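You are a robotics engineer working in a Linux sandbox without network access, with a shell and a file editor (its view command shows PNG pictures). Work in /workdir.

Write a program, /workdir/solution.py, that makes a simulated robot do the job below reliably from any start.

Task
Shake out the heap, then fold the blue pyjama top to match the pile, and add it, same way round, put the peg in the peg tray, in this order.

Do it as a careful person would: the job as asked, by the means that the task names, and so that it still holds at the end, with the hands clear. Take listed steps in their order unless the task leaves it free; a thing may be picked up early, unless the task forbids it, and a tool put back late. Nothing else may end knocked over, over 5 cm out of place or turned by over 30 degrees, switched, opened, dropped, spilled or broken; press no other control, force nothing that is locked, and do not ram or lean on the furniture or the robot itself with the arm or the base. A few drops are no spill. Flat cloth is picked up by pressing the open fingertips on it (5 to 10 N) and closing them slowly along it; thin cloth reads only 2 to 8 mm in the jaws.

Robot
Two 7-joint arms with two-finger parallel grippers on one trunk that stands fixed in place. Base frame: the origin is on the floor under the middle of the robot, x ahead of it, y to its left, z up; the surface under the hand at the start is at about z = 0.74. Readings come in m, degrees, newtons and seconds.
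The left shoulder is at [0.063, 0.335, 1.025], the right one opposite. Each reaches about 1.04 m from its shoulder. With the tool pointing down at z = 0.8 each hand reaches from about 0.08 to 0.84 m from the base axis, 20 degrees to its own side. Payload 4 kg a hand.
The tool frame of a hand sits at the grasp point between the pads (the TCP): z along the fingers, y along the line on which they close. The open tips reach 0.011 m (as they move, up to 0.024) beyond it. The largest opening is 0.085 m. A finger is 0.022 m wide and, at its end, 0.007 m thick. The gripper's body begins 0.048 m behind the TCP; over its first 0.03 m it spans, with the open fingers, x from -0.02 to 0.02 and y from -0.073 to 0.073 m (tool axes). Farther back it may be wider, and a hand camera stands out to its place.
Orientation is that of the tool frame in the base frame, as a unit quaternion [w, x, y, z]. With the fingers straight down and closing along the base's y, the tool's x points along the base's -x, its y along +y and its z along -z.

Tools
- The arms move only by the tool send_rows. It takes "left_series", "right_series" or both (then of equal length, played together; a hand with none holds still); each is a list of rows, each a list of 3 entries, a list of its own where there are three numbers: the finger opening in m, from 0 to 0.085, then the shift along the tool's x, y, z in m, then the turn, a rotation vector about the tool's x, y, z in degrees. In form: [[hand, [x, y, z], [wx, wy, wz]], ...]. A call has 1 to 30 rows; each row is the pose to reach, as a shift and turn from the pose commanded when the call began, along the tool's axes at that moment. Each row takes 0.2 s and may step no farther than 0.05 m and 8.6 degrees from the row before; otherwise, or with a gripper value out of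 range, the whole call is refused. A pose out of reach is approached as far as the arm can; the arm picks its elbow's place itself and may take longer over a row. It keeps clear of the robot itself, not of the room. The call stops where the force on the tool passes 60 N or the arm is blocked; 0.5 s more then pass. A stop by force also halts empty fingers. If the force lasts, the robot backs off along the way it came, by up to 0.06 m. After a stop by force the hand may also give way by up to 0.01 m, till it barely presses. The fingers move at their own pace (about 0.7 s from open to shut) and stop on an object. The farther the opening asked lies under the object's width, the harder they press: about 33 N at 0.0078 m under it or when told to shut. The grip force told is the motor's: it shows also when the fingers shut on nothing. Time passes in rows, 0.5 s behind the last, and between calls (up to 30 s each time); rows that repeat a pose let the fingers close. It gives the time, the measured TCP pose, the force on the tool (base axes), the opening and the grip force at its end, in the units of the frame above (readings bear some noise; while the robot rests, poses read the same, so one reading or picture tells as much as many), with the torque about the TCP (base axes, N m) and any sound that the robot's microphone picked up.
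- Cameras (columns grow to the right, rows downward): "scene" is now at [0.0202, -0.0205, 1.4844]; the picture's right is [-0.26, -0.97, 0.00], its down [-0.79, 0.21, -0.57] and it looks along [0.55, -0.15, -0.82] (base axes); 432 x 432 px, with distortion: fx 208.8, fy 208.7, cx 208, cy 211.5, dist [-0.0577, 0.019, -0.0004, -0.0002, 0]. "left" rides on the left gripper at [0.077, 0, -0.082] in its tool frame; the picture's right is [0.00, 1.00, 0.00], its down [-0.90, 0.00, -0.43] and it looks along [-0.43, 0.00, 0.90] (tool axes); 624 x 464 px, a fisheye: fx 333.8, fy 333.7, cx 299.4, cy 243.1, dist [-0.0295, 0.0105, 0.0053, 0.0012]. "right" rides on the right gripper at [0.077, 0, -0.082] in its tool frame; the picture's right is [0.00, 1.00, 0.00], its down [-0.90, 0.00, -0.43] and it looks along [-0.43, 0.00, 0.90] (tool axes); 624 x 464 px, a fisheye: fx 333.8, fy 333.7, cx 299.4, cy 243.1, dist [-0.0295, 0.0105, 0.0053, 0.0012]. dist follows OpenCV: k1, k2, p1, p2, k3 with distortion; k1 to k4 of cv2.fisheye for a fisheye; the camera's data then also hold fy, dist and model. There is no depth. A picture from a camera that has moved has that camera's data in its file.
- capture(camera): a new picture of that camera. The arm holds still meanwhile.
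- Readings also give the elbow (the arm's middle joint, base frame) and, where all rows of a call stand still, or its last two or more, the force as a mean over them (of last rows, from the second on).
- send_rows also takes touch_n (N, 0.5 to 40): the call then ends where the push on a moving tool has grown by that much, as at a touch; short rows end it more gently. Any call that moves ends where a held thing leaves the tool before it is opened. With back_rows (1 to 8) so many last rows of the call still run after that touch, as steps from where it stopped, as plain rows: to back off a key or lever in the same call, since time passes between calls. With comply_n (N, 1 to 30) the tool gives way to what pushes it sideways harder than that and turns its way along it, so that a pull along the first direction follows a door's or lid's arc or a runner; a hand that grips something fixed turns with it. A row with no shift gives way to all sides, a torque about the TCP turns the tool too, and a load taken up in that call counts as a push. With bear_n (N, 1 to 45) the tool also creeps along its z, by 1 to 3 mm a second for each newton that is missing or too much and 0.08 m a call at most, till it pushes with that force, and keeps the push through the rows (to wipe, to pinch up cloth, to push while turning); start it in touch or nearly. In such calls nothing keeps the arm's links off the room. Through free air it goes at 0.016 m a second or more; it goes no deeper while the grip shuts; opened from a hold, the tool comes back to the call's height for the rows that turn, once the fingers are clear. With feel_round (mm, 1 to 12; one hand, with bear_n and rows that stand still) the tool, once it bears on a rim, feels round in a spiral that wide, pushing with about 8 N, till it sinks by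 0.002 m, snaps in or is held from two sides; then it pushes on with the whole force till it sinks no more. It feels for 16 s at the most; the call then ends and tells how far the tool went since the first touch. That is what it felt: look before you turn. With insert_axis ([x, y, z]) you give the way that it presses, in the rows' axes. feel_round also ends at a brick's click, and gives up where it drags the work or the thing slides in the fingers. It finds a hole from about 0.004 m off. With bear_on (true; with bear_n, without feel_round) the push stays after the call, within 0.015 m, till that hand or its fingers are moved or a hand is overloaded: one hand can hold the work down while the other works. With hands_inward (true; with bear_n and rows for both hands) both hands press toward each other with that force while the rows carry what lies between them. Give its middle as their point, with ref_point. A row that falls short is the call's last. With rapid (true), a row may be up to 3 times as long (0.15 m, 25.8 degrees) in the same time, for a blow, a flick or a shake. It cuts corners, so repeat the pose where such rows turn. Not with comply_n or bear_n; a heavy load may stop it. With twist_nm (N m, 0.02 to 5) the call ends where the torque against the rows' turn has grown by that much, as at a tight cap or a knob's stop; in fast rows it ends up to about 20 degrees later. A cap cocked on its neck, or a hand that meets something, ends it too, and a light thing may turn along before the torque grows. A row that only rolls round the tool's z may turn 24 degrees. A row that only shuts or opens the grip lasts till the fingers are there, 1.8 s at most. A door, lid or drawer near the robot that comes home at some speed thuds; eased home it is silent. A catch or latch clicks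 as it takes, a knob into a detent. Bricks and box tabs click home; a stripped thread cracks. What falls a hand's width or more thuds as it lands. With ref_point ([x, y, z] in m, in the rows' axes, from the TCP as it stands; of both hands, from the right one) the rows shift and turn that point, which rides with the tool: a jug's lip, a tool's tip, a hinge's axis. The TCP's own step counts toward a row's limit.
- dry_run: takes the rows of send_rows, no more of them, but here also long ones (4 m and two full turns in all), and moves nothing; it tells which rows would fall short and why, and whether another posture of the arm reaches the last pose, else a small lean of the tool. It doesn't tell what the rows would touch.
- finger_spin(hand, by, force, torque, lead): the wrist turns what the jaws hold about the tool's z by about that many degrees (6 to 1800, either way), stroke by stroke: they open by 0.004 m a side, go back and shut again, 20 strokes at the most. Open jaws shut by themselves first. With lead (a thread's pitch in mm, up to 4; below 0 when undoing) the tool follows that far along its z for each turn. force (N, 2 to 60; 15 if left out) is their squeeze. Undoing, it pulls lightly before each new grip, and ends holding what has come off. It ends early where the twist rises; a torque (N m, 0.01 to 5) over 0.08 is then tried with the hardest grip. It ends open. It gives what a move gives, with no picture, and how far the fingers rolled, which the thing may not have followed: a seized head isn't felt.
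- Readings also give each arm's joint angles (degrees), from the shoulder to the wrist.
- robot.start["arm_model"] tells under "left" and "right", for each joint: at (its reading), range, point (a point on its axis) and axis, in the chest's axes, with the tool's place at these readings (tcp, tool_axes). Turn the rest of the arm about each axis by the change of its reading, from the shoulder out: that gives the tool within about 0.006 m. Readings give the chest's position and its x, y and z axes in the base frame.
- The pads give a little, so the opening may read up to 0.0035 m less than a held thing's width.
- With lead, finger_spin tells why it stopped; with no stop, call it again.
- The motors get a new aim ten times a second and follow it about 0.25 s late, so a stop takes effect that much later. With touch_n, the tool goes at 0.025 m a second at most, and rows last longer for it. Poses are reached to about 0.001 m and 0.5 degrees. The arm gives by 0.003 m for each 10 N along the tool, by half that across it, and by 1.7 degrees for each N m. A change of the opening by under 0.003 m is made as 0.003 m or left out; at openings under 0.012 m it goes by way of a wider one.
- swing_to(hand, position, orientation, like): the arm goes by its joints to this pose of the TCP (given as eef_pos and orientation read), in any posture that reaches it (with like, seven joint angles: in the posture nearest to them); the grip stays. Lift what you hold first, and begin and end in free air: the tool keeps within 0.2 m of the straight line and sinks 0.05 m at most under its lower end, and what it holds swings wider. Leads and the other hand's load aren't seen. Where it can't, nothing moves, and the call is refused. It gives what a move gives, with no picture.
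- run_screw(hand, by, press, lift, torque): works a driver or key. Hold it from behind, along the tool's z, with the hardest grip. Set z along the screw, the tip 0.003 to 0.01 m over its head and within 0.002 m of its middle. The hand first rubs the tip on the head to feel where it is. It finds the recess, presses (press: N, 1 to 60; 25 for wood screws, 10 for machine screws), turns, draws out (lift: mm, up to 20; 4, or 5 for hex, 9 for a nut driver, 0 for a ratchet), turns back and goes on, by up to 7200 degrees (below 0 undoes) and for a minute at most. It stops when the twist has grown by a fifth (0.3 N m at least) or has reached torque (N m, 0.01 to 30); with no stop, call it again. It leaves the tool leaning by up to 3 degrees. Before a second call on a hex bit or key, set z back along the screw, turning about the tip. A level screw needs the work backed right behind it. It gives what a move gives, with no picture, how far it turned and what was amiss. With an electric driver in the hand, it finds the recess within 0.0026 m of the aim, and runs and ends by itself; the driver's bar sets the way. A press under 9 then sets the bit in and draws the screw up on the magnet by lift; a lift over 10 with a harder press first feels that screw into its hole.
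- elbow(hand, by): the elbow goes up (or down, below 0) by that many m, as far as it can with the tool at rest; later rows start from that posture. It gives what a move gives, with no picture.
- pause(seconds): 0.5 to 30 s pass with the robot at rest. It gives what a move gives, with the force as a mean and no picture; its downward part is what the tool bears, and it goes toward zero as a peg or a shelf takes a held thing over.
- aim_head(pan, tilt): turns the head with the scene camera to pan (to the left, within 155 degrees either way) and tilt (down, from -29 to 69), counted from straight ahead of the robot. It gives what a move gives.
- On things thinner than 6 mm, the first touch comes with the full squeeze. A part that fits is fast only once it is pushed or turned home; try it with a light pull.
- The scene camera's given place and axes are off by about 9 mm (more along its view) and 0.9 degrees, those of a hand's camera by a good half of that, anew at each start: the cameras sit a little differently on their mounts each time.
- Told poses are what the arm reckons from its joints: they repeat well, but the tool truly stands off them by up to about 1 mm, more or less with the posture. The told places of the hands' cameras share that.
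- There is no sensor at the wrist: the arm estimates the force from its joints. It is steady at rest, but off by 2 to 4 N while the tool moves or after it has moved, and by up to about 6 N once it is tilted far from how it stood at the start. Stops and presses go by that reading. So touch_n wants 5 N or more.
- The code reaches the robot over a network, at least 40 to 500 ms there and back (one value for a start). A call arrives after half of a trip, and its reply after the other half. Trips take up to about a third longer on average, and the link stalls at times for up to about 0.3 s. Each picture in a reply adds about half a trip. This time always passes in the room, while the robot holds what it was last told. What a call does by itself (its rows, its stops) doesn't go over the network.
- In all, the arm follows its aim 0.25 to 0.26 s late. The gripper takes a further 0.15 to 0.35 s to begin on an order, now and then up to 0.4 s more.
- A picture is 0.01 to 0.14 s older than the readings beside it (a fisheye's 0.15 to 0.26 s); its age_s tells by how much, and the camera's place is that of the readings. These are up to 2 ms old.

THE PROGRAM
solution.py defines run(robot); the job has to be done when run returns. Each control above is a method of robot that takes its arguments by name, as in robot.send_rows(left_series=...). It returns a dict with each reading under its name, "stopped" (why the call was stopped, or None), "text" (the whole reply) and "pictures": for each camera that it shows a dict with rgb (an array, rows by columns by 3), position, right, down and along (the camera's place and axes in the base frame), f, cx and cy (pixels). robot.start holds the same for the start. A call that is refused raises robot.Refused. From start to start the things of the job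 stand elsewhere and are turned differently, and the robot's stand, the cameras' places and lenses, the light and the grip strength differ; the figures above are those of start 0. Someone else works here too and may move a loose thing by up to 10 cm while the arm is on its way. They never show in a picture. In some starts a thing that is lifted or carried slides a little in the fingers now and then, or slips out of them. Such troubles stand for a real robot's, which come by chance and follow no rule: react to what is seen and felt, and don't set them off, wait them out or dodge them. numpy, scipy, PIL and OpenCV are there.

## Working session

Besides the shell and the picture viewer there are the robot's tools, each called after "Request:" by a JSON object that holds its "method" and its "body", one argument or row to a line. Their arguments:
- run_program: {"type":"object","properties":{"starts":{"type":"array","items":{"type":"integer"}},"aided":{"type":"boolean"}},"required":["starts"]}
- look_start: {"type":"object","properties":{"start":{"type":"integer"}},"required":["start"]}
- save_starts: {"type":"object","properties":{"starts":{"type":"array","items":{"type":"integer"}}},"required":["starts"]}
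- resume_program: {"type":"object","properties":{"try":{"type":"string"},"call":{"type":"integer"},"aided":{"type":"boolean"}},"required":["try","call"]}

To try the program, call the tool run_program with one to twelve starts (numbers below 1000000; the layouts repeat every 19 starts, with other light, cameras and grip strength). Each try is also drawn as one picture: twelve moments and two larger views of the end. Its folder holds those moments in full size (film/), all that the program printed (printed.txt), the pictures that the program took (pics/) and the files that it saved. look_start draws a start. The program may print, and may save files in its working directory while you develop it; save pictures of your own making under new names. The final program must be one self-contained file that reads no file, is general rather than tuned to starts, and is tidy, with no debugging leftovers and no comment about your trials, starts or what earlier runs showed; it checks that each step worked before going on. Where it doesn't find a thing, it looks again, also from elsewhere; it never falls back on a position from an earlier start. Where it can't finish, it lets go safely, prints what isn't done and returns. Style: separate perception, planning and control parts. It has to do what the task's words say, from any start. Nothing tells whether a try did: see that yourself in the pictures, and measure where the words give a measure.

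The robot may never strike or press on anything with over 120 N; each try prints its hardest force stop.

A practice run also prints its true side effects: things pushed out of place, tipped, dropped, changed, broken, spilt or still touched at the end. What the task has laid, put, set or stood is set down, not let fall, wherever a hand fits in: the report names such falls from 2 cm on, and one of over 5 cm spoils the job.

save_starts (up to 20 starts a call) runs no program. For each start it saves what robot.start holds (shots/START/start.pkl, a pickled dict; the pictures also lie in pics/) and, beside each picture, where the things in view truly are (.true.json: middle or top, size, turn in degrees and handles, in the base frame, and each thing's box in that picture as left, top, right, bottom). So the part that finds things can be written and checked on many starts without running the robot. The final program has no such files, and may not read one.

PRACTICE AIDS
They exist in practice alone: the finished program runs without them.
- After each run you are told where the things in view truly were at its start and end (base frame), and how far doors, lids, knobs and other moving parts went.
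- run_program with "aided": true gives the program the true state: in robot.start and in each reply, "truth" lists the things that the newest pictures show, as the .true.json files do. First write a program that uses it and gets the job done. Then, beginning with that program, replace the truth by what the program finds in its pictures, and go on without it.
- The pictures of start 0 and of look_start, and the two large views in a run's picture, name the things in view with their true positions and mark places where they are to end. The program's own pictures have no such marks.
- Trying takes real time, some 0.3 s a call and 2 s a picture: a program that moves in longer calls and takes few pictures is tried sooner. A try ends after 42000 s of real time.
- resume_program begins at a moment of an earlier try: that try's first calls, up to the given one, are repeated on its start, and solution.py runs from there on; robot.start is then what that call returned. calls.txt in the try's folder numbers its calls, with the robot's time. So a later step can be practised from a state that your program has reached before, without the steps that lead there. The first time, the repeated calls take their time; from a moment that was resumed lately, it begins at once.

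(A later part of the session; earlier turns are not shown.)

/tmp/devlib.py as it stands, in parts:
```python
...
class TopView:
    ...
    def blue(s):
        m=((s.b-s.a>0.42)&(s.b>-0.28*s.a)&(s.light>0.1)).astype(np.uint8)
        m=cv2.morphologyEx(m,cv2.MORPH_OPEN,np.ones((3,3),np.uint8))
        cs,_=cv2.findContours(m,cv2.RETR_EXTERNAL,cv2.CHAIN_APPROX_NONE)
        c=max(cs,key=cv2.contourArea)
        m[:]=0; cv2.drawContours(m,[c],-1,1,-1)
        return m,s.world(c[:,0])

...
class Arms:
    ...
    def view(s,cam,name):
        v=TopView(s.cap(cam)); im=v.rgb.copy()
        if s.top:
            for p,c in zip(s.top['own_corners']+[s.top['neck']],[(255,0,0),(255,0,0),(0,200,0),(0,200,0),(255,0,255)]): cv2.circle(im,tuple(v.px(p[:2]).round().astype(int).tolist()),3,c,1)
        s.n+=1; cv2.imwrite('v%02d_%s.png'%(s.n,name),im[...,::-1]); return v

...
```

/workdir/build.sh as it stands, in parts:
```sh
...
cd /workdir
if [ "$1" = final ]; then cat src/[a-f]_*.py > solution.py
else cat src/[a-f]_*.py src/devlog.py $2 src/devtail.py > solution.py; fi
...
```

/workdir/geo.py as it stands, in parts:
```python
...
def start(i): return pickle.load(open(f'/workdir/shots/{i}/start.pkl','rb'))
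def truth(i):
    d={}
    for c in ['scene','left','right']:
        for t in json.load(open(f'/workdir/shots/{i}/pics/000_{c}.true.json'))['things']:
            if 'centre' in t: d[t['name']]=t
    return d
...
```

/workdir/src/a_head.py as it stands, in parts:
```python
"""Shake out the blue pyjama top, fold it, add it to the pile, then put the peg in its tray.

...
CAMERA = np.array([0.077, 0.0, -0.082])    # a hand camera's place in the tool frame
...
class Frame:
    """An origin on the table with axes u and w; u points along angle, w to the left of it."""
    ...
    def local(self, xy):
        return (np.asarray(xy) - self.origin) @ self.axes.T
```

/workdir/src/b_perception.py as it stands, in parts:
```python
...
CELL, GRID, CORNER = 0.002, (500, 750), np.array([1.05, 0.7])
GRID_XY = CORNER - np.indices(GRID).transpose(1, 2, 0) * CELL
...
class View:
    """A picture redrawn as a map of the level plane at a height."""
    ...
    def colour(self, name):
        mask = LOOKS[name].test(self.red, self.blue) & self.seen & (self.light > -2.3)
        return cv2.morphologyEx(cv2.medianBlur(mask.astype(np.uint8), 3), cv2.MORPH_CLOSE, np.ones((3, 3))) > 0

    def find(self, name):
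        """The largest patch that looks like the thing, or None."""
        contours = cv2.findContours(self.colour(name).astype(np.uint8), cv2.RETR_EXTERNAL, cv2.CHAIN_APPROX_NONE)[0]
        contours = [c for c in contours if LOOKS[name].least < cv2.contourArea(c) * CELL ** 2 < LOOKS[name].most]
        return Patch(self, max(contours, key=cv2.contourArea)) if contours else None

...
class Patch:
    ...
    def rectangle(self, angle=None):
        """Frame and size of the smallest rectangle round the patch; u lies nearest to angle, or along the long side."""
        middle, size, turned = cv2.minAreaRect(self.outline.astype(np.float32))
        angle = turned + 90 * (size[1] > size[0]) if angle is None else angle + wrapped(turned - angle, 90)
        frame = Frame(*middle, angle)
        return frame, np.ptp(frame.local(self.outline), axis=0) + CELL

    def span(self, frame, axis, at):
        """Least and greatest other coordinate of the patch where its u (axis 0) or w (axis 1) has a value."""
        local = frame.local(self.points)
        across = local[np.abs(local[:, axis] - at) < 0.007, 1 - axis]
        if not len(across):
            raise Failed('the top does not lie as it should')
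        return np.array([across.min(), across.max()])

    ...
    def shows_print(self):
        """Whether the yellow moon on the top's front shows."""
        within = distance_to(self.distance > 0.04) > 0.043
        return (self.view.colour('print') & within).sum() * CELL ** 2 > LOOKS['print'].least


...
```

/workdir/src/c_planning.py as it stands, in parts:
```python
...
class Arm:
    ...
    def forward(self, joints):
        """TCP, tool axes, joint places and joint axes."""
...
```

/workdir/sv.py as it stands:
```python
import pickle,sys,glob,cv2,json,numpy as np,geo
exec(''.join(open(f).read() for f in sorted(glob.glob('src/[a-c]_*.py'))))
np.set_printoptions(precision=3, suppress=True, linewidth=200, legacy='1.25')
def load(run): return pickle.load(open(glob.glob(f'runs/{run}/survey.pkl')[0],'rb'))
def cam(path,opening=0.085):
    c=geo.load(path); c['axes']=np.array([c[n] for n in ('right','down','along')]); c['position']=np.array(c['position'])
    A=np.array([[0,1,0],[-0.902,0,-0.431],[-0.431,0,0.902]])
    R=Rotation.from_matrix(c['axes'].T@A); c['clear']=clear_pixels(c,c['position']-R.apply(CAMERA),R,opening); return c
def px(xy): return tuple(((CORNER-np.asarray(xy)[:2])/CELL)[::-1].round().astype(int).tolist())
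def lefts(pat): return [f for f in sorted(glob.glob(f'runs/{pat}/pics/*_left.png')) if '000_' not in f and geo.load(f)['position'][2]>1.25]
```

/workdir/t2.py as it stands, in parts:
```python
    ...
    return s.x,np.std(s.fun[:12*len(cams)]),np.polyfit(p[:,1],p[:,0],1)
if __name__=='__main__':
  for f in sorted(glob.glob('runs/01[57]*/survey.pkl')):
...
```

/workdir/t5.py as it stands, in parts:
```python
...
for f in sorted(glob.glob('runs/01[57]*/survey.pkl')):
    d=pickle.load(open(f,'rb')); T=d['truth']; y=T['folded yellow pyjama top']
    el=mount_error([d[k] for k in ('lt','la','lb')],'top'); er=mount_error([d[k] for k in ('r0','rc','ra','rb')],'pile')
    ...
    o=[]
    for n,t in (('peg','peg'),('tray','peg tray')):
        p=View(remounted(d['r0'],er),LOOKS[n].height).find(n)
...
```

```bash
        stations += [(middle + (0, side * y), turn, gap, height) for y, height in ((-0.1, 0.4), (-0.1, 0.22), (0.0, 0.13), (0.11, 0.012))]
        if abs(turn) < 135:
            alternatives.append(pair_ways(grips, hem.frame.angle, 60, stations))
    return alternatives


def arc(start, direction, travel, first, last):
    """Points of a fold from a pinch at height first to a release at height last."""
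    return [above(start + unit(direction) * travel * (1 - np.cos(t * np.pi)) / 2,
                  first + (last - first) * t + 0.4 * travel * np.sin(t * np.pi)) for t in (0, 0.25, 0.5, 0.75, 1)]


def ways_to_fold_side(top, body, side, half, opening):
    """Fold a side and its sleeve in, at half the packet's width; at the hem a little more, where the flap springs back."""
    uw = body.local(top.points) * (1, side)
    outermost = uw[np.argmax(np.where(uw[:, 0] > 0.26, uw @ (0.3, 1), -1))]
    sleeve = uw[length(uw - outermost) < 0.03, 0].mean()
    inward = body.angle - 90 * side
    ways = []
    for u, line, release in ((0.022, half - 0.005, 0.012), (sleeve, half, 0.018)):
        w = (side * top.span(body, 0, u)).max() - 0.021
        travel = 2 * (w - opening / 2 - line)    # closing the jaws draws the cloth in by half their opening
        if travel < 0.02:
            raise Failed('the top is too narrow to fold')
        ways.append(Way(arc(body.world((u, side * w)), inward, travel, 0.004, release), [0] * 5, inward, 30))
    return [dict(zip(HANDS, order)) for order in (ways, ways[::-1])]


def end_grips(top, frame, inward, sideways):
    """Places (u, w) near both corners of the end from which u runs, by the hand that is nearer."""
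    start = frame.local(top.outline)[:, 0].min()
    across = top.span(frame, 0, start + 0.035) + (sideways, -sideways)
    hands = HANDS if abs(wrapped(frame.angle)) > 90 else HANDS[::-1]
    return {hand: np.array([top.span(frame, 1, w)[0] + inward, w]) for hand, w in zip(hands, across)}


def ways_to_fold_in_half(top, strip, opening):
    """Bring the hem up to the collar."""
    collar = strip.local(top.outline)[:, 0].max()
    return [{hand: Way(arc(strip.world(grip), strip.angle, collar - 0.008 - opening / 2 - grip[0], 0.008, 0.025), [0] * 5, strip.angle, 30)
             for hand, grip in end_grips(top, strip, 0.021, 0.024).items()}]


def ways_to_pile(room, top, packet, size, aim):
    """Lift the packet by its fold, set its collar on the pile and lay the rest down front up, at aim in the pile's frame."""
    pile = room.pile
    grips = {hand: grip_at(room, packet.world(grip), 0.015) for hand, grip in end_grips(top, packet, 0.012, 0.028).items()}
    middle, gap = (grips['left'] + grips['right'])[:2] / 2, length(grips['left'] - grips['right'])
    turn, hang, ahead = wrapped(pile.frame.angle - packet.angle, 180), size[0] - 0.032, unit(packet.angle)
    end = size[0] / 2 - hang
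    stations = [(middle + 0.05 * ahead, 0, gap, room.support(middle) + 0.12), (middle + 0.12 * ahead, 0, gap, pile.height + hang + 0.04)]
    stations += [(pile.frame.world(aim + (u, 0)), turn, gap, pile.height + height) for u, height in
                 ((0.13, hang + 0.04), (0.11, hang - 0.005), (0.02, 0.62 * hang), (end + 0.03, 0.05), (end, 0.018))]
    return [pair_ways(grips, packet.angle, 30, stations)]


def ways_for_peg(peg, tray):
    """Take the peg across its middle and bring it low over the tray's rim, to lie along the tray."""
    start, goal = peg.rectangle()[0], tray.rectangle()[0]
    points = [above(start.origin, 0.003), above(start.origin, 0.075), above(goal.origin, 0.075), above(goal.origin, 0.003)]
    turn = wrapped(goal.angle - start.angle, 180)
    return [{hand: Way(points, [0, 0, by, by], start.angle + 90, 0, rigid=True)}
            for hand in HANDS for by in (turn, turn - np.copysign(180, turn))]


'''
open('src/c_planning.py','w').write(head+arm)
E
cat > src/d_control.py <<'E'
# --------------------------------------------------------------------------------------- control

class Hands:
    """Moves the hands through poses of the base frame and takes their cameras' pictures."""

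    def __init__(self, robot):
        self.robot, self.reading = robot, robot.start
        self.arms = {hand: Arm(robot.start, hand) for hand in HANDS}
        self.aim = {hand: self.measured(hand) for hand in HANDS}
        self.opening = {hand: min(self.width(hand), OPEN) for hand in HANDS}
        self.mount_error = {hand: np.zeros(6) for hand in HANDS}

    def call(self, tool, **arguments):
        try:
            reply = getattr(self.robot, tool)(**arguments)
        except self.robot.Refused as refusal:
            raise Failed(f'{tool} was refused: {refusal}') from None
        self.reading = {**self.reading, **reply}
        return reply

    def measured(self, hand):
        return (np.array(self.reading[hand + '_eef_pos']),
                Rotation.from_quat(np.roll(self.reading[hand + '_orientation'], -1)))

    def fingertips(self, hand):
        position, rotation = self.measured(hand)
        return position + TIP * rotation.apply(UP)

    def width(self, hand):
        return self.reading[hand + '_gripper_width']

    def holds(self, hand):
        return self.opening[hand] == 0 and self.width(hand) > 0.0013

    def is_at(self, hand, pose, near=0.003, turned=1.0):
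        position, rotation = self.measured(hand)
        return length(position - pose[0]) < near and np.degrees((rotation.inv() * pose[1]).magnitude()) < turned

    def picture(self, hand):
        camera = dict(self.call('capture', camera=hand)['pictures'][hand])
        camera['position'] = np.array(camera['position'])
        camera['axes'] = np.array([camera[name] for name in ('right', 'down', 'along')])
        camera['clear'] = clear_pixels(camera, *self.measured(hand), self.width(hand))
        return remounted(camera, self.mount_error[hand])

    def swing(self, hand, pose, posture=None):
        """Take an empty hand through free air to a pose."""
        position, rotation = pose
        if posture is None:
            if self.is_at(hand, pose):
                return
            posture = self.arms[hand].posture(position[None], Rotation.concatenate([rotation]), np.array([10.0]))[0]
        self.call('swing_to', hand=hand, position=position.tolist(),
                  orientation=np.roll(rotation.as_quat(), 1).tolist(), like=posture.tolist())
        self.aim[hand] = self.measured(hand)
        if not self.is_at(hand, pose, 0.01, 3):
            raise Failed(f'the {hand} arm was stopped on its way')

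    def rest_pose(self, hand):
        return self.arms[hand].vantage(np.array([0.42, 0.4 * SIDE[hand]]), 0.5, pitch=10)

    def go(self, goals):
        """Swing the hands to (pose, posture) goals; a hand without one rests at its side. If one is in the way, it gives room."""
        rests = [(hand, (self.rest_pose(hand), None)) for hand in HANDS]
        idle = [rest for rest in rests if rest[0] not in goals]
        busy = sorted(goals.items(), key=lambda goal: -goal[1][0][0][0])
        orders = [idle + busy, busy[::-1] + idle, rests + busy, rests[::-1] + busy[::-1]]
        for order in orders:
            try:
                for hand, goal in order:
                    self.swing(hand, *goal)
                return
            except Failed:
                if order is orders[-1]:
                    raise

    def look_from(self, hand, pose):
        self.go({hand: (pose, None)})
        self.set_opening({hand: OPEN})
        return self.picture(hand)

    def send(self, rows, **options):
        """Play rows of (position, rotation, opening) per hand. Returns whether they ran to their end."""
        for first in range(0, len(next(iter(rows.values()))), 30):
            parts = {hand: series[first:first + 30] for hand, series in rows.items()}
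            arguments = {}
            for hand, part in parts.items():
                origin, back = self.aim[hand][0], self.aim[hand][1].inv()
                arguments[hand + '_series'] = [
                    [float(opening), back.apply(position - origin).tolist(), (back * rotation).as_rotvec(degrees=True).tolist()]
                    for position, rotation, opening in part]
            stopped = self.call('send_rows', **arguments, **options)['stopped']
            arrived = not stopped
            for hand, part in parts.items():
                position, rotation, self.opening[hand] = part[-1]
                if 'bear_n' in options and not stopped:
                    push = rotation.apply(UP)
                    self.aim[hand] = position + push * ((self.measured(hand)[0] - position) @ push + 0.002), rotation
                else:
                    arrived &= self.is_at(hand, part[-1], 0.025, 12)
                    self.aim[hand] = (position, rotation) if self.is_at(hand, part[-1]) and not stopped else self.measured(hand)
            if not arrived:
                return False
        return True

    def move(self, poses, step=0.045, opening=None, **options):
        """Take hands together in straight lines through their lists of poses."""
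        rows = {hand: [] for hand in poses}
        last = {hand: self.aim[hand] for hand in poses}
        for goals in zip(*poses.values()):
            legs = {hand: (goal[0] - last[hand][0], (last[hand][1].inv() * goal[1]).as_rotvec())
                    for hand, goal in zip(poses, goals)}
            count = max(int(max(length(shift) / step, np.degrees(length(turn)) / 8)) + 1 for shift, turn in legs.values())
            for hand, (shift, turn) in legs.items():
                rows[hand] += [(last[hand][0] + shift * t, last[hand][1] * Rotation.from_rotvec(turn * t),
                                self.opening[hand] if opening is None else opening) for t in np.arange(1, count + 1) / count]
            last = dict(zip(poses, goals))
        return self.send(rows, **options)

    def shift(self, shifts, **options):
        return self.move({hand: [(self.aim[hand][0] + by, self.aim[hand][1])] for hand, by in shifts.items()}, **options)

    def set_opening(self, openings):
        rows = {hand: [(*self.aim[hand], opening)] for hand, opening in openings.items() if abs(opening - self.opening[hand]) > 0.002}
        if rows:
            self.send(rows)

    def reach(self, routes, opening):
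        self.set_opening(dict.fromkeys(routes, opening))
        self.go({hand: (route.poses[0], route.posture) for hand, route in routes.items()})

    def pinch(self, routes, opening):
        """Press the open fingertips on the cloth and close them slowly along it."""
        self.reach(routes, opening)
        empty = list(routes)
        for opening in (opening, opening + 0.008, opening + 0.016):
            if not (self.move({hand: [routes[hand].poses[1]] for hand in empty}, step=0.03, opening=opening)
                    and self.send({hand: [(*self.aim[hand], opening * share) for share in (1, 1, 0.5, 0)] for hand in empty}, bear_n=7)):
                raise Failed('a hand was stopped on its way down to the cloth')
            empty = [hand for hand in empty if not self.holds(hand)]
            if not empty:
                return
            self.shift(dict.fromkeys(empty, 0.025 * UP))
            self.set_opening(dict.fromkeys(empty, opening + 0.008))
        raise Failed('the fingers got no hold on the cloth')

    def carry(self, routes, first, last=-1, step=0.045):
        """Follow a part of the routes with a load."""
        arrived = self.move({hand: route.poses[first:last] for hand, route in routes.items()}, step)
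        self.check_hold(routes)
        if not arrived:
            raise Failed('the hands were stopped with their load')

    def check_hold(self, hands):
        for hand in hands:
            if not self.holds(hand):
                raise Failed(f'the {hand} hand lost its hold')

    def shake(self, hands, stroke):
        self.send({hand: [(self.aim[hand][0] + np.multiply(stroke, out), self.aim[hand][1], 0) for out in (1, 1, 0, 0) * 2]
                   for hand in hands}, rapid=True)
        self.check_hold(hands)

    def stretch(self, routes, index):
        """Part the hands toward a pose of their routes till the cloth is taut. Gives routes that keep that gap."""
        self.move({hand: [route.poses[index]] for hand, route in routes.items()}, step=0.005, touch_n=5)
        self.check_hold(routes)
        return {hand: route._replace(poses=[(position + self.aim[hand][0] - route.poses[index][0], rotation)
                                            for position, rotation in route.poses]) for hand, route in routes.items()}

    def release(self, routes, opening=0.032, drift=(0, 0, 0)):
        """Open, drifting along the cloth if asked, and withdraw upward."""
        self.shift(dict.fromkeys(routes, np.array(drift)), opening=opening)
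        self.move({hand: [(self.aim[hand][0] + drift + 0.03 * UP, self.aim[hand][1]), route.poses[-1]] for hand, route in routes.items()})

    def raise_hand(self, hand, height):
        """Bring the fingertips straight up to a height, if they are lower."""
        rise = TABLE_Z + height - self.fingertips(hand)[2]
        if rise > 0.005:
            self.shift({hand: rise * UP})

    def lower_to(self, hand, tip):
        """Bring the fingertips to a point, with the fingers as upright as they reach."""
        rotation = fingers_down([heading(self.aim[hand][1].apply([0, 1, 0])) - 90])
        rotation = self.arms[hand].within_reach(tip, rotation)[0]
        return tip - TIP * rotation.apply(UP), rotation


E
cat > src/e_task.py <<'E'
# ------------------------------------------------------------------------------------------ task

class Job:
    """The steps of the job; each looks at what it did before the next begins."""

    VIEWPOINTS = np.array([(0.45, 0.1), (0.45, -0.35), (0.45, 0.4), (0.45, -0.6), (0.7, 0.2), (0.7, -0.4), (0.3, -0.1)])

    def __init__(self, robot):
        self.hands = Hands(robot)
        self.room = self.planner = None

    def find(self, name, near, altitude=0.58, height=None):
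        """The patch of a thing: looked for round a point first, then all over the table."""
        found = None
        for xy in (np.asarray(near), *self.VIEWPOINTS):
            for _ in range(3):
                hand = 'left' if xy[1] > (-0.08 if name == 'top' else 0.08) else 'right'
                camera = self.hands.look_from(hand, self.hands.arms[hand].vantage(xy + (0, 0.02 * SIDE[hand]), altitude))
                patch = View(camera, height or LOOKS[name].height).find(name)
                if not patch:
                    break
                found = patch if not found or patch.whole or patch.area > found.area else found
                if patch.whole and length(patch.middle - xy) < 0.3 * altitude:
                    return patch
                xy = 0.5 * (patch.outline.min(0) + patch.outline.max(0)) + (0 if patch.whole else 0.04 * unit(heading(patch.hidden_side())))
            if found:
                return found
            altitude = 0.58
        raise Failed(f'the {name} is nowhere to be seen')

    def calibrate(self, hand, name, xy, others):
        """Learn how a hand's camera sits from views of a thing and from other poses. Gives the corrected pictures."""
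        arm = self.hands.arms[hand]
        xy = xy + 0.04 * unit(heading(arm.shoulder[:2] - xy))
        poses = others + [camera_pose(xy, 0.45, 180 + arm.side * turn) for turn in (70, -110)]
        cameras = [self.hands.look_from(hand, pose) for pose in poses]
        self.hands.mount_error[hand] = mount_error(cameras, name)
        return [remounted(camera, self.hands.mount_error[hand]) for camera in cameras]

    def survey(self):
        """Calibrate both hand cameras and map the table."""
        left, right = (self.hands.arms[hand] for hand in HANDS)
        xy = self.find('pile', self.VIEWPOINTS[1]).middle
        cameras = self.calibrate('right', 'pile', xy, [right.vantage(xy + (dx, 0), 0.45, pitch=5) for dx in (-0.07, 0.12)])
        piles = [View(camera, LOOKS['pile'].height).find('pile') for camera in cameras]
        if not all(piles):
            raise Failed('the pile does not show from all sides')
        pile = read_pile(self.find('pile', piles[-1].middle, 0.45, outline_height(*piles[:2])))
        xy = self.find('top', self.VIEWPOINTS[0]).middle
        cameras = self.calibrate('left', 'top', xy, [left.vantage(xy + (0.14, 0.12), 0.55), left.vantage(xy - (0.14, 0), 0.45, pitch=0)])
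        edge = np.vstack([View(camera, 0).table_edge() for camera in cameras])
        if not len(edge):
            raise Failed("the table's edge does not show")
        self.room = Room(np.median(edge[:, 0]), View(cameras[0], 0).sharp_outlines(), self.find('top', xy), pile)
        self.planner = Planner(self.hands.arms, self.room)

    def look(self):
        return self.find('top', (self.room.hem_x - 0.22, self.room.lane))

    def look_at_pile(self):
        pile = self.room.pile
        self.room.pile = read_pile(self.find('pile', pile.frame.origin, 0.45, pile.patch.view.height))

    def let_go(self):
        """Lay down the cloth that the hands hold, over the lane, and lift them clear."""
        hands = self.hands
        holding = [hand for hand in HANDS if hands.holds(hand)]
        empty = [hand for hand in HANDS if hand not in holding]
        hands.set_opening({hand: 0.04 for hand in empty if hands.opening[hand] < 0.03})
        for hand in empty:
            hands.raise_hand(hand, 0.17)
        tips = {hand: hands.fingertips(hand) for hand in holding}
        if any(tip[2] - TABLE_Z > self.room.support(tip[:2]) + 0.04 for tip in tips.values()):
            middle = np.mean(list(tips.values()), 0)
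            for hand in empty:
                hands.shift({hand: (0, 0.15 * SIDE[hand], 0)})
                with suppress(Failed):
                    hands.swing(hand, hands.rest_pose(hand))
            stations = (above(self.room.spot(self.room.edge + 0.35), max(middle[2] - TABLE_Z, 0.3)),
                        above(self.room.spot(self.room.edge + 0.15), 0.03))
            hands.move({hand: [hands.lower_to(hand, station + (tip - middle) * (0.6, 0.6, 0)) for station in stations]
                        for hand, tip in tips.items()})
        hands.set_opening(dict.fromkeys(holding, 0.04))
        for hand in holding:
            hands.raise_hand(hand, 0.17)

    def shake_by_one_tip(self, top, tip):
        routes = self.planner.routes(*ways_by_one_tip(self.room, top, tip))
        self.hands.pinch(routes, 0.035)
        self.hands.carry(routes, 2, 4)
        self.hands.shake(routes, (0, 0, -0.1))
        self.hands.carry(routes, 4)
        return self.put_down(routes)

    def shake_by_two_tips(self, top, tips):
        routes = self.planner.routes(*ways_by_two_tips(self.room, top, tips))
        self.hands.pinch(routes, 0.035)
        self.hands.carry(routes, 2, 5)
        routes = self.hands.stretch(routes, 5)
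        self.hands.shake(routes, (0, 0, -0.1))
        self.hands.carry(routes, 6)
        return self.put_down(routes)

    def lay_by_hem(self, top, hem, right):
        """Lay the top flat, or turn it halfway there. Gives the place of the corner that is the right hand's."""
        flat = abs(wrapped(heading(hem.corners[-right] - hem.corners[right]) - 90)) < 115
        ways = ways_to_lay_flat(self.room, top, hem, right) if flat else ways_to_turn_hem(self.room, top, hem, -right)
        routes = self.planner.routes(*ways)
        self.hands.pinch(routes, 0.03)
        self.hands.carry(routes, 2, 5)
        if flat:
            self.hands.shake(routes, (0.05, 0, -0.03))
        self.hands.carry(routes, 5)
        places = dict(zip(routes, self.put_down(routes)))
        return places['right' if flat else 'left']

    def put_down(self, routes):
        """Release the cloth. Gives the places where the hands left it."""
        places = [self.hands.fingertips(hand)[:2] for hand in routes]
        self.hands.release(routes)
        return places

    def spread_out(self):
        """Shake the top out till it lies flat on its front, collar toward the robot. Gives its patch and frame."""
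        held, right_corner, lays, pairs, problem = [], None, 0, 0, 'it never lay flat'
        for attempt in range(18):
            try:
                top = self.look()
                hem = find_hem(top)
                body = hem and ready_to_fold(self.room, top, hem, patient=attempt < 10)
                if body:
                    return top, body
                tips = pair_of_tips(top, held) if pairs < 2 else None
                if hem and lays < 5:
                    right = right_side(top, hem, right_corner)
                    held, right_corner, lays = [], None, lays + 1
                    right_corner = self.lay_by_hem(top, hem, right)
                elif tips:
                    held, right_corner, lays, pairs = [], None, 0, pairs + 1
                    held = self.shake_by_two_tips(top, tips)
                else:
                    tip = outer_tips(top)[0]
                    held, right_corner, lays, pairs = [], None, 0, 0
                    held = self.shake_by_one_tip(top, tip)
            except Failed as failure:
                problem = failure
                self.let_go()
        raise Failed(f'the top could not be spread out: {problem}')

    def fold(self, top, body):
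        """Fold the sides in and the hem up. Gives the packet's patch and the heading of its collar."""
        half = self.room.pile.size[1] / 2
        for side in (1, -1):
            routes = self.planner.routes(*ways_to_fold_side(top, body, side, half, 0.03))
            self.hands.pinch(routes, 0.03)
            self.hands.carry(routes, 2, step=0.025)
            self.hands.release(routes, 0.026, np.r_[-0.008 * side * body.axes[1], 0])
            top = self.look()
            if side == 1:
                body = fit_cut(top, body, side)[0]
            edges = [(side * top.span(body, 0, u)).max() for u in np.linspace(0.04, 0.36, 9)]
            if max(edges) > half + 0.022 or min(edges) < half - 0.03:
                raise Failed('a side did not fold in straight')
        routes = self.planner.routes(*ways_to_fold_in_half(top, top.rectangle(body.angle)[0], 0.032))
        self.hands.pinch(routes, 0.032)
        self.hands.carry(routes, 2, step=0.035)
        self.hands.release(routes)
        top = self.find('top', body.world((0.33, 0)), 0.5, 0.015)
        if not is_neat(top, body.angle, self.room.pile):
            raise Failed('the packet is not neat')
        return top, body.angle

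    def add_to_pile(self, top, collar):
        """Lay the packet on the pile, and lay it anew while it is not square on it."""
        aim = np.zeros(2)
        for _ in range(3):
            routes = self.planner.routes(*ways_to_pile(self.room, top, *top.rectangle(collar), aim))
            self.hands.pinch(routes, 0.04)
            self.hands.carry(routes, 2, 5)
            self.hands.carry(routes, 5, step=0.03)
            self.hands.release(routes)
            pile = self.room.pile
            top = self.find('top', pile.frame.origin, 0.45, pile.height + 0.015)
            collar = pile.frame.angle
            if not (is_neat(top, collar, pile) and top.shows_print()):
                raise Failed('the packet came undone on the pile')
            edges = pile.frame.local(top.outline)
            edges = np.array([edges.min(0) + pile.size / 2, edges.max(0) - pile.size / 2])
            if np.abs(edges).max() < 0.019:
                return
            aim = aim - 0.7 * edges.mean(0).clip(-0.03, 0.03)
        raise Failed('the packet does not lie square on the pile')

    def fold_and_pile(self):
        self.survey()
        for attempts_left in range(4, -1, -1):
            flat = self.spread_out()
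            try:
                packet = self.fold(*flat)
                self.look_at_pile()
                return self.add_to_pile(*packet)
            except Failed:
                if not attempts_left:
                    raise
                self.let_go()

    def move_peg(self, peg, tray):
        """Take the peg and set it down in the tray, looking last thing before each descent."""
        hands = self.hands
        routes = self.planner.routes(*ways_for_peg(peg, tray))
        (hand, route), = routes.items()
        over, grip, lifted, brought, floor, _ = route.poses
        hands.reach(routes, 0.05)
        if not View(hands.picture(hand), peg.view.height).still_shows('peg', peg):
            raise Failed('the peg has been moved')
        hands.move({hand: [(grip[0] + 0.025 * UP, grip[1])]})
        hands.move({hand: [grip]}, step=0.005, touch_n=8)
        if not hands.is_at(hand, grip, 0.006, 3):
            raise Failed('the fingers met something over the peg')
        hands.set_opening({hand: 0})
        try:
            if not 0.008 < hands.width(hand) < 0.028:
                raise Failed('the fingers missed the peg')
            hands.carry(routes, 2, 4, step=0.03)
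            if not View(hands.picture(hand), tray.view.height).still_shows('tray', tray):
                raise Failed('the tray has been moved')
            if not self.set_down(hand, floor):
                raise Failed('the peg met something over the tray')
        except Failed:
            if hands.holds(hand):
                hands.raise_hand(hand, 0.075)
                hands.move({hand: [lifted]}, step=0.03)
                self.set_down(hand, grip)
            raise
        hands.release(routes, 0.036)

    def set_down(self, hand, pose):
        """Lower the peg till it rests. Returns whether it got down to the table or to a thin floor on it."""
        self.hands.move({hand: [(pose[0] + 0.04 * UP, pose[1])]}, step=0.02)
        for _ in range(2):
            self.hands.move({hand: [pose]}, step=0.005, touch_n=6)
            if self.hands.is_at(hand, pose, 0.009, 3):
                return True
        return False

    def put_peg_away(self):
        peg, tray, problem = (self.VIEWPOINTS[1],) * 2 + (None,)
        for _ in range(8):
            patches = self.find('tray', tray, 0.4), self.find('peg', peg, 0.4)
            tray, peg = (patch.middle for patch in patches)
            if (sample(patches[0].distance, patches[1].outline) < 0).all():
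                return
            try:
                self.move_peg(*patches[::-1])
                peg = tray
            except Failed as failure:
                problem = failure
                self.hands.set_opening({hand: 0.036 for hand in HANDS if self.hands.opening[hand] == 0})
                self.let_go()
        raise Failed(f'the peg is not in the tray: {problem}')


def run(robot):
    job = Job(robot)
    steps = [('shaking out the top, folding it and adding it to the pile', job.fold_and_pile),
             ('putting the peg in its tray', job.put_peg_away)]
    try:
        while steps:
            steps[0][1]()
            steps.pop(0)
    except Failed as failure:
        print(f'Not done: {"; ".join(name for name, _ in steps)} ({failure}).')
    with suppress(Failed):
        job.let_go()
        job.hands.go({})
E
python3 - <<'E'
s=open('/workdir/src/a_head.py').read()
s=s.replace('from itertools','from contextlib import suppress\nfrom itertools')
open('/workdir/src/a_head.py','w').write(s)
s=open('/workdir/src/b_perception.py').read()
s=s.replace('''        self.whole = not (~view.seen & (self.distance < 0.005)).any()
''','''        self.cut_off = GRID_XY[~view.seen & (self.distance < 0.005)]
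        self.whole = not len(self.cut_off)

    def better_viewpoint(self):
        """The middle of the patch, reckoning with more of it where the view cuts it off."""
        middle = (self.outline.min(0) + self.outline.max(0)) / 2
        return middle if self.whole else middle + 0.04 * unit(heading(self.cut_off.mean(0) - middle))
''')
s=s.rstrip()+'''


def outer_tips(top):
    """Corners of the outline, those that stick out most first."""
    tips = top.outline[top.tips(120)]
    return sorted(tips if len(tips) else top.outline, key=lambda tip: -length(tip - top.middle))


def is_neat(top, angle, pile):
    """Whether a packet is square and of the pile's size."""
    size = top.rectangle(angle)[1]
    return np.abs(size - pile.size).max() < 0.027 and top.area > 0.82 * size.prod()


'''
open('/workdir/src/b_perception.py','w').write(s)
s=open('/workdir/src/e_task.py').read()
s=s.replace("xy = 0.5 * (patch.outline.min(0) + patch.outline.max(0)) + (0 if patch.whole else 0.04 * unit(heading(patch.hidden_side())))","xy = patch.better_viewpoint()")
open('/workdir/src/e_task.py','w').write(s)
s=open('/workdir/src/c_planning.py').read()
s=s.replace('''def pair_ways(''','''def pair_of_tips(top, held):
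    """Two tips to spread the top between, or None: the outermost free tip, with the nearest one that was just held."""
    tips = outer_tips(top)
    kept = [min(tips, key=lambda tip: length(tip - place)) for place in held]
    kept = [tip for tip, place in zip(kept, held) if length(tip - place) < 0.08] or tips[:1]
    for tip in tips:
        partner = min(kept, key=lambda other: length(other - tip))
        if length(partner - tip) > (0.2 if len(held) == 2 else 0.33) and length(tip - top.middle) > 0.1:
            return partner, tip
    return None


def right_side(top, hem, right_corner):
    """The sign of w at the hem corner that the right hand must hold to lay the top on its front."""
    if top.shows_print():
        return -1
    return 1 if right_corner is None else min(hem.corners, key=lambda side: length(hem.corners[side] - right_corner))


def ready_to_fold(room, top, hem, patient):
    """The top's frame if it lies flat on its front in the lane, collar toward the robot, both sleeves out; else None."""
    body, fit = fit_cut(top, hem.frame)
    u, w = body.local(top.outline).T
    placed = abs(wrapped(body.angle - 180)) < 20 and length(body.origin - (room.hem_x, room.lane)) < 0.09
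    sleeves = min(w.max(), -w.min()) > 0.172
    return body if placed and not top.shows_print() and (fit > 0.6 and sleeves if patient else fit > 0.3) else None


def pair_ways(''',1).replace("    u, w = body.local(top.outline).T\n","    w = body.local(top.outline)[:, 1]\n")
open('/workdir/src/c_planning.py','w').write(s)
E
./build.sh final
```

```text
1157 solution.py
```

```bash
cd /workdir && cat > mock.py <<'E'
import sys,glob,time,numpy as np,cv2,geo,functools,traceback
import sv
from sv import Rotation,View,GRID_XY,CORNER,CELL,Frame,unit,CAMERA
S={}; exec(''.join(open(f).read() for f in sorted(glob.glob('src/[a-f]_*.py'))),S)
def sprite(f,name='top',h=0.004):
    v=View(sv.cam(f),h); p=v.find(name); t=np.median(v.rgb[v.seen&(np.abs(v.light)<0.05)&(np.abs(v.blue)<0.05)],0)
    return np.clip(v.rgb/t*TAB,0,255).astype(np.float32),p.mask.astype(np.float32),p
TAB=np.array([200,192,180.])
R='runs/%s/pics/%03d_left.png'
SP=[sprite(R%a) for a in (('006_start0',4),('006_start0',16),('006_start0',33),('013_start0',55),('013_start0',88),('013_start0',102),('013_start0',116))]+[sprite('runs/013_start0/pics/134_right.png','top',0.065)]
d=sv.load('017_start19'); v=View(d['rb'],0.04); PILE=(np.clip(v.rgb/np.median(v.rgb[v.seen&(np.abs(v.light)<0.05)&(np.abs(v.blue)<0.05)],0)*TAB,0,255).astype(np.float32),v.find('pile').mask.astype(np.float32),v.find('pile'))
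A=np.array([[0,1,0],[-0.902,0,-0.431],[-0.431,0,0.902]])
class Robot:
    class Refused(Exception): pass
    def __init__(s,i):
        s.start=geo.start(i); s.T=geo.truth(i); s.r={k:v for k,v in s.start.items() if k.startswith(('left','right'))}
        s.stage=0; s.x0=s.T['blue pyjama top']['centre'][0]-0.257; s.place=(SP[0][2].middle,np.array(s.T['blue pyjama top']['centre'][:2]),0); s.grip={'left':.085,'right':.085}
        s.peg=Frame(*s.T['peg']['centre'][:2],s.T['peg']['yaw']); s.n=0
        y=s.T['folded yellow pyjama top']; s.pile=Frame(*y['centre'][:2],y['yaw']+90); t=s.T['peg tray']; s.tray=Frame(*t['centre'][:2],t['yaw'])
    def pose(s,h): return np.array(s.r[h+'_eef_pos']),Rotation.from_quat(np.roll(s.r[h+'_orientation'],-1))
    def swing_to(s,hand,position,orientation,like):
        arm=S['Arm'](s.start,hand); q=np.array([like]); e=np.linalg.norm(arm.forward(q)[0][0]-position); m=np.minimum(q-arm.low,arm.high-q)[0]
        if e>0.005 or m.min()<0: print('   !swing',hand,np.round(position,2),round(e,3),np.round(like))
        s.r[hand+'_eef_pos']=position; s.r[hand+'_orientation']=orientation; s.n+=1; return dict(s.r,stopped=None)
    def send_rows(s,left_series=None,right_series=None,**kw):
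        rel=[]; s.n+=1
        for h,rows in (('left',left_series),('right',right_series)):
            if not rows: continue
            assert len(rows)<=30; k=3 if kw.get('rapid') else 1; last=np.zeros(3),Rotation.identity()
            for g,a,b in rows:
                cur=np.array(a),Rotation.from_rotvec(b,degrees=True); assert 0<=g<=0.085 and np.linalg.norm(cur[0]-last[0])<=0.05*k and np.degrees((last[1].inv()*cur[1]).magnitude())<=8.6*k; last=cur
            p,Q=s.pose(h); p=p+Q.apply(last[0]); Q=Q*last[1]; s.r[h+'_eef_pos']=p.tolist(); s.r[h+'_orientation']=np.roll(Q.as_quat(),1).tolist()
            if s.grip[h]==0 and g>0: rel.append((p+Q.apply([0,0,0.024]))[:2])
            s.grip[h]=g; s.r[h+'_gripper_width']=g or (0.004 if s.stage<7 else 0.016)
        if rel:
            s.stage+=1; m=np.mean(rel,0); k=s.stage
            if k==1: o=SP[1][2].outline; s.place=(o[o[:,0].argmin()]+(0.02,0),m,0)
            if k==2: s.place=(np.array([0.27,0.11]),m,0)
            if k==3: s.place=(np.array([0.69,0.11]),m,0); s.hem=m
            if k in (4,5,6): s.place=(np.array([0.615,0.1]),s.hem,0)
            if k==7: s.place=(SP[7][2].middle,s.pile.origin,s.pile.angle-2)
            if k==8: s.peg=Frame(*m,s.tray.angle+90)
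        return dict(s.r,stopped=None)
    def capture(s,camera):
        c=dict(s.start['pictures'][camera]); p,Q=s.pose(camera); pos=p+Q.apply(CAMERA); ax=Q.apply(A); s.n+=1
        vv,uu=np.indices((464,624)); x,y=(uu-c['cx'])/c['f'],(vv-c['cy'])/c['fy']; td=np.hypot(x,y)+1e-9
        T=np.linspace(0,1.4,300); th=np.interp(td,T*(1+sum(k*T**(2*n+2) for n,k in enumerate(c['dist']))),T)
        ray=np.dstack([x/td*np.sin(th),y/td*np.sin(th),np.cos(th)])@ax
        at=lambda h: pos[:2]+ray[...,:2]*((0.74+h-pos[2])/np.minimum(ray[...,2:],-1e-3))
        P=at(0); im=np.where((P[...,0]>s.x0)[...,None],TAB,55.)
        tub=np.array(s.T['blue pyjama top']['centre'][:2])+(0.17,0.36); q=np.abs(P-tub)-(0.14,0.11); im[q.max(-1)<0]=(150,145,136); im[q.max(-1)<-0.02]=(225,220,208)
        def put(sp,src,dst,ang,h):
            q=((CORNER-(src+Frame(*dst,ang).local(at(h))))/CELL)[...,::-1].astype(np.float32); m=cv2.remap(sp[1],q,None,1)[...,None]; im[:]=im*(1-m)+m*cv2.remap(sp[0],q,None,1)
        put(PILE,PILE[2].rectangle()[0].origin,s.pile.origin,s.pile.angle-2,0.04)
        im[(np.abs(s.tray.local(at(0.03)))<(0.05,0.065)).all(-1)]=(35,150,145); im[(np.abs(s.peg.local(at(0.012)))<(0.038,0.009)).all(-1)]=(200,45,45)
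        k=min(s.stage,7); put(SP[k],*s.place,0.065 if k==7 else 0.004)
        c.update(rgb=cv2.GaussianBlur(im,(0,0),0.7).astype(np.uint8),position=pos,right=ax[0],down=ax[1],along=ax[2]); return dict(pictures={camera:c})
orig=S['Planner'].cheapest; costs=[]
def ch(self,ways):
    r=orig(self,ways); costs[-1].append(r[0]); return r
S['Planner'].cheapest=ch; orig2=S['Planner'].routes
def rt(self,*a): costs.append([]); return orig2(self,*a)
S['Planner'].routes=rt
def init(self,*a): Exception.__init__(self,*a); print('   Failed',*a); 
S['Failed'].__init__=init
J=[]; oi=S['Job'].__init__
def ji(self,r): oi(self,r); J.append(self)
S['Job'].__init__=ji
if __name__=='__main__':
  for i in map(int,sys.argv[1:]):
    t=time.time(); r=Robot(i); costs.clear(); S['run'](r); room=J[-1].room
    print(i,'stage',r.stage,'calls',r.n,'%.0fs'%(time.time()-t),'edge %.3f lane %.2f'%(room.edge,room.lane),'pile',r.pile.origin,r.pile.angle,' '.join('%.2f'%min(c) for c in costs),flush=True)
E
timeout 500 python3 mock.py 0 2>&1 | tail -30
```

```text
   Failed the packet came undone on the pile
   Failed the top could not be spread out: it never lay flat
Not done: shaking out the top, folding it and adding it to the pile; putting the peg in its tray (the top could not be spread out: it never lay flat).
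0 stage 25 calls 450 26s edge 0.190 lane 0.03 pile [ 0.373 -0.324] 2.0 0.00 0.16 0.33 0.12 0.28 0.07 0.24 0.00 0.00 0.00 0.00 0.00 0.00 0.00 0.00 0.00 0.00 0.00 0.00 0.00 0.00 0.00 0.00 0.00 0.00
```

```bash
cd /workdir && python3 - <<'E'
from sv import *
for f,h in (('runs/013_start0/pics/134_right.png',0.065),('runs/013_start0/pics/116_left.png',0.015),('runs/010_start0/pics/098_left.png',0.015)):
    v=View(cam(f),h); p=v.find('top'); fr,sz=p.rectangle(0); print(fr.origin,fr.angle,sz,p.area/sz.prod(),p.shows_print(),(v.colour('print')&p.mask).sum())
    y=p.mask&(v.blue<0); 
    if y.any(): print(np.percentile(v.blue[y],[10,50,90]),np.percentile(v.red[y],[10,50,90]))
    print([p.span(fr,0,u) for u in (-0.09,-0.05,0,0.05,0.09)])
E
```

```text
[ 0.372 -0.329] 2.529479742050171 [0.216 0.215] 0.8721489327147579 True 348
[-0.225 -0.196 -0.055] [-0.116 -0.062 -0.055]
[array([-0.091,  0.097]), array([-0.093,  0.099]), array([-0.097,  0.105]), array([-0.107,  0.105]), array([-0.09 ,  0.102])]
[0.296 0.12 ] -1.220733642578125 [0.224 0.195] 0.9331954201059124 False 0
[array([-0.096,  0.094]), array([-0.096,  0.093]), array([-0.095,  0.096]), array([-0.095,  0.097]), array([-0.097,  0.095])]
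[0.365 0.114] -9.314689636230469 [0.218 0.177] 0.9195803825927299 False 0
[array([-0.076,  0.084]), array([-0.088,  0.084]), array([-0.087,  0.088]), array([-0.087,  0.084]), array([-0.086,  0.08 ])]
```

```bash
cd /workdir && sed -i "s/134_right.png','top',0.065/134_right.png','top',0.08/" mock.py && (timeout 550 python3 mock.py 0 1 2 3 4 5 6 7 8 9 > m1.txt 2>&1 & timeout 550 python3 mock.py 10 11 12 13 14 15 16 17 18 > m2.txt 2>&1; wait); cat m1.txt m2.txt | cut -c1-200 | head -80
```

```text
   Failed the packet came undone on the pile
   Failed the top could not be spread out: it never lay flat
Not done: shaking out the top, folding it and adding it to the pile; putting the peg in its tray (the top could not be spread out: it never lay flat).
0 stage 25 calls 450 32s edge 0.190 lane 0.03 pile [ 0.373 -0.324] 2.0 0.00 0.16 0.33 0.12 0.28 0.07 0.24 0.00 0.00 0.00 0.00 0.00 0.00 0.00 0.00 0.00 0.00 0.00 0.00 0.00 0.00 0.00 0.00 0.00 0.00
   Failed the packet came undone on the pile
   Failed the top could not be spread out: it never lay flat
Not done: shaking out the top, folding it and adding it to the pile; putting the peg in its tray (the top could not be spread out: it never lay flat).
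1 stage 25 calls 452 31s edge 0.196 lane 0.05 pile [ 0.362 -0.292] -2.0 0.00 0.08 0.73 0.12 0.41 0.07 0.10 0.00 0.00 0.00 0.00 0.00 0.00 0.00 0.00 0.00 0.00 0.00 0.00 0.00 0.00 0.00 0.00 0.00 0.00
Traceback (most recent call last):
  File "/workdir/mock.py", line 71, in <module>
    t=time.time(); r=Robot(i); costs.clear(); S['run'](r); room=J[-1].room
                     ~~~~~^^^
  File "/workdir/mock.py", line 19, in __init__
    y=s.T['folded yellow pyjama top']; s.pile=Frame(*y['centre'][:2],y['yaw']+90); t=s.T['peg tray']; s.tray=Frame(*t['centre'][:2],t['yaw'])
                                                                                     ~~~^^^^^^^^^^^^
KeyError: 'peg tray'
Traceback (most recent call last):
  File "/workdir/mock.py", line 71, in <module>
    t=time.time(); r=Robot(i); costs.clear(); S['run'](r); room=J[-1].room
                     ~~~~~^^^
  File "/workdir/mock.py", line 19, in __init__
    y=s.T['folded yellow pyjama top']; s.pile=Frame(*y['centre'][:2],y['yaw']+90); t=s.T['peg tray']; s.tray=Frame(*t['centre'][:2],t['yaw'])
                                                                                     ~~~^^^^^^^^^^^^
KeyError: 'peg tray'
```

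```bash
cd /workdir && sed -i "s/t=s.T\['peg tray'\]/t=s.T.get('peg tray',dict(centre=[0.74,-0.58],yaw=10))/" mock.py && python3 - <<'E'
import mock,cv2
from mock import *
o=S['is_neat']
def n(top,a,pile):
    sz=top.rectangle(a)[1]; print(sz,pile.size,pile.height,top.area/sz.prod(),top.shows_print(),top.whole); cv2.imwrite('view/a.png',top.view.rgb[...,::-1]); return o(top,a,pile)
S['is_neat']=n
S['Job'].let_go=lambda s: sys.exit()
S['run'](Robot(0))
E
```

```text
[0.217 0.192] [0.213 0.177] 0.0498468942833251 0.9335713936883668 False True
[0.204 0.205] [0.213 0.177] 0.0498468942833251 0.8779746704971935 True True
   Failed the packet came undone on the pile
```

```bash
cd /workdir && sed -i "s/v=View(d\['rb'\],0.04)/v=View(d['rb'],0.012)/" mock.py && (timeout 550 python3 mock.py 0 1 2 3 4 5 6 7 8 9 > m1.txt 2>&1 & timeout 550 python3 mock.py 10 11 12 13 14 15 16 17 18 > m2.txt 2>&1; wait); cat m1.txt m2.txt | cut -c1-200 | head -60
```

```text
0 stage 8 calls 151 10s edge 0.190 lane 0.03 pile [ 0.373 -0.324] 2.0 0.00 0.16 0.32 0.12 0.28 0.07 0.20 0.00
1 stage 8 calls 158 11s edge 0.196 lane 0.06 pile [ 0.362 -0.292] -2.0 0.00 0.08 0.74 0.12 0.33 0.07 0.14 0.07
2 stage 8 calls 149 10s edge 0.196 lane 0.15 pile [ 0.415 -0.207] 8.0 0.00 0.14 0.73 0.13 1.27 0.29 0.35 0.56
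3 stage 8 calls 149 9s edge 0.196 lane 0.11 pile [ 0.417 -0.245] 11.0 0.00 0.10 0.84 0.17 0.62 0.16 0.35 0.76
4 stage 8 calls 156 10s edge 0.196 lane 0.03 pile [ 0.37  -0.339] -4.0 0.00 0.09 0.79 0.12 0.35 0.07 0.09 0.00
5 stage 8 calls 149 10s edge 0.240 lane 0.21 pile [ 0.46  -0.167] 24.0 0.00 0.17 0.54 0.14 2.43 0.32 0.36 0.15
6 stage 8 calls 149 9s edge 0.246 lane 0.06 pile [ 0.455 -0.29 ] -14.0 0.00 0.07 1.27 0.12 0.42 0.12 0.07 0.00
7 stage 8 calls 149 10s edge 0.196 lane 0.08 pile [ 0.424 -0.273] -5.0 0.00 0.09 0.35 0.12 0.26 0.07 0.07 0.00
8 stage 8 calls 149 9s edge 0.246 lane 0.11 pile [ 0.486 -0.246] 3.0 0.00 0.08 0.41 0.20 0.51 0.07 0.07 0.00
9 stage 8 calls 151 10s edge 0.190 lane 0.10 pile [ 0.373 -0.249] -11.0 0.00 0.09 3.59 0.13 0.71 0.20 0.36 0.00
10 stage 8 calls 149 10s edge 0.240 lane 0.14 pile [ 0.481 -0.234] 25.0 0.00 0.12 0.76 0.16 1.14 0.18 0.37 0.07
11 stage 8 calls 149 11s edge 0.240 lane 0.19 pile [ 0.462 -0.16 ] -11.0 0.00 0.15 0.69 0.14 2.28 0.30 0.07 0.17
12 stage 8 calls 149 10s edge 0.190 lane 0.15 pile [ 0.393 -0.208] 11.0 0.00 0.14 0.75 0.13 1.69 0.37 0.35 1.00
13 stage 8 calls 149 10s edge 0.190 lane 0.09 pile [ 0.418 -0.278] 16.0 0.00 0.08 0.36 0.12 0.29 0.07 0.35 0.00
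14 stage 8 calls 149 10s edge 0.190 lane 0.13 pile [ 0.381 -0.235] 15.0 0.00 0.14 0.78 0.20 1.24 0.07 0.35 0.00
15 stage 8 calls 156 10s edge 0.291 lane 0.08 pile [ 0.535 -0.298] 20.0 0.00 0.30 0.59 0.21 0.65 0.30 0.36 0.00
16 stage 8 calls 149 10s edge 0.196 lane 0.03 pile [ 0.356 -0.349] 0.0 0.00 0.08 0.32 0.12 0.28 0.07 0.23 0.00
17 stage 8 calls 151 10s edge 0.290 lane 0.19 pile [ 0.478 -0.181] 14.0 0.00 0.26 0.52 0.27 1.63 0.93 0.18 0.00
18 stage 8 calls 149 10s edge 0.190 lane 0.14 pile [ 0.412 -0.226] 28.0 0.00 0.14 0.76 0.17 1.31 0.17 0.36 0.00
```

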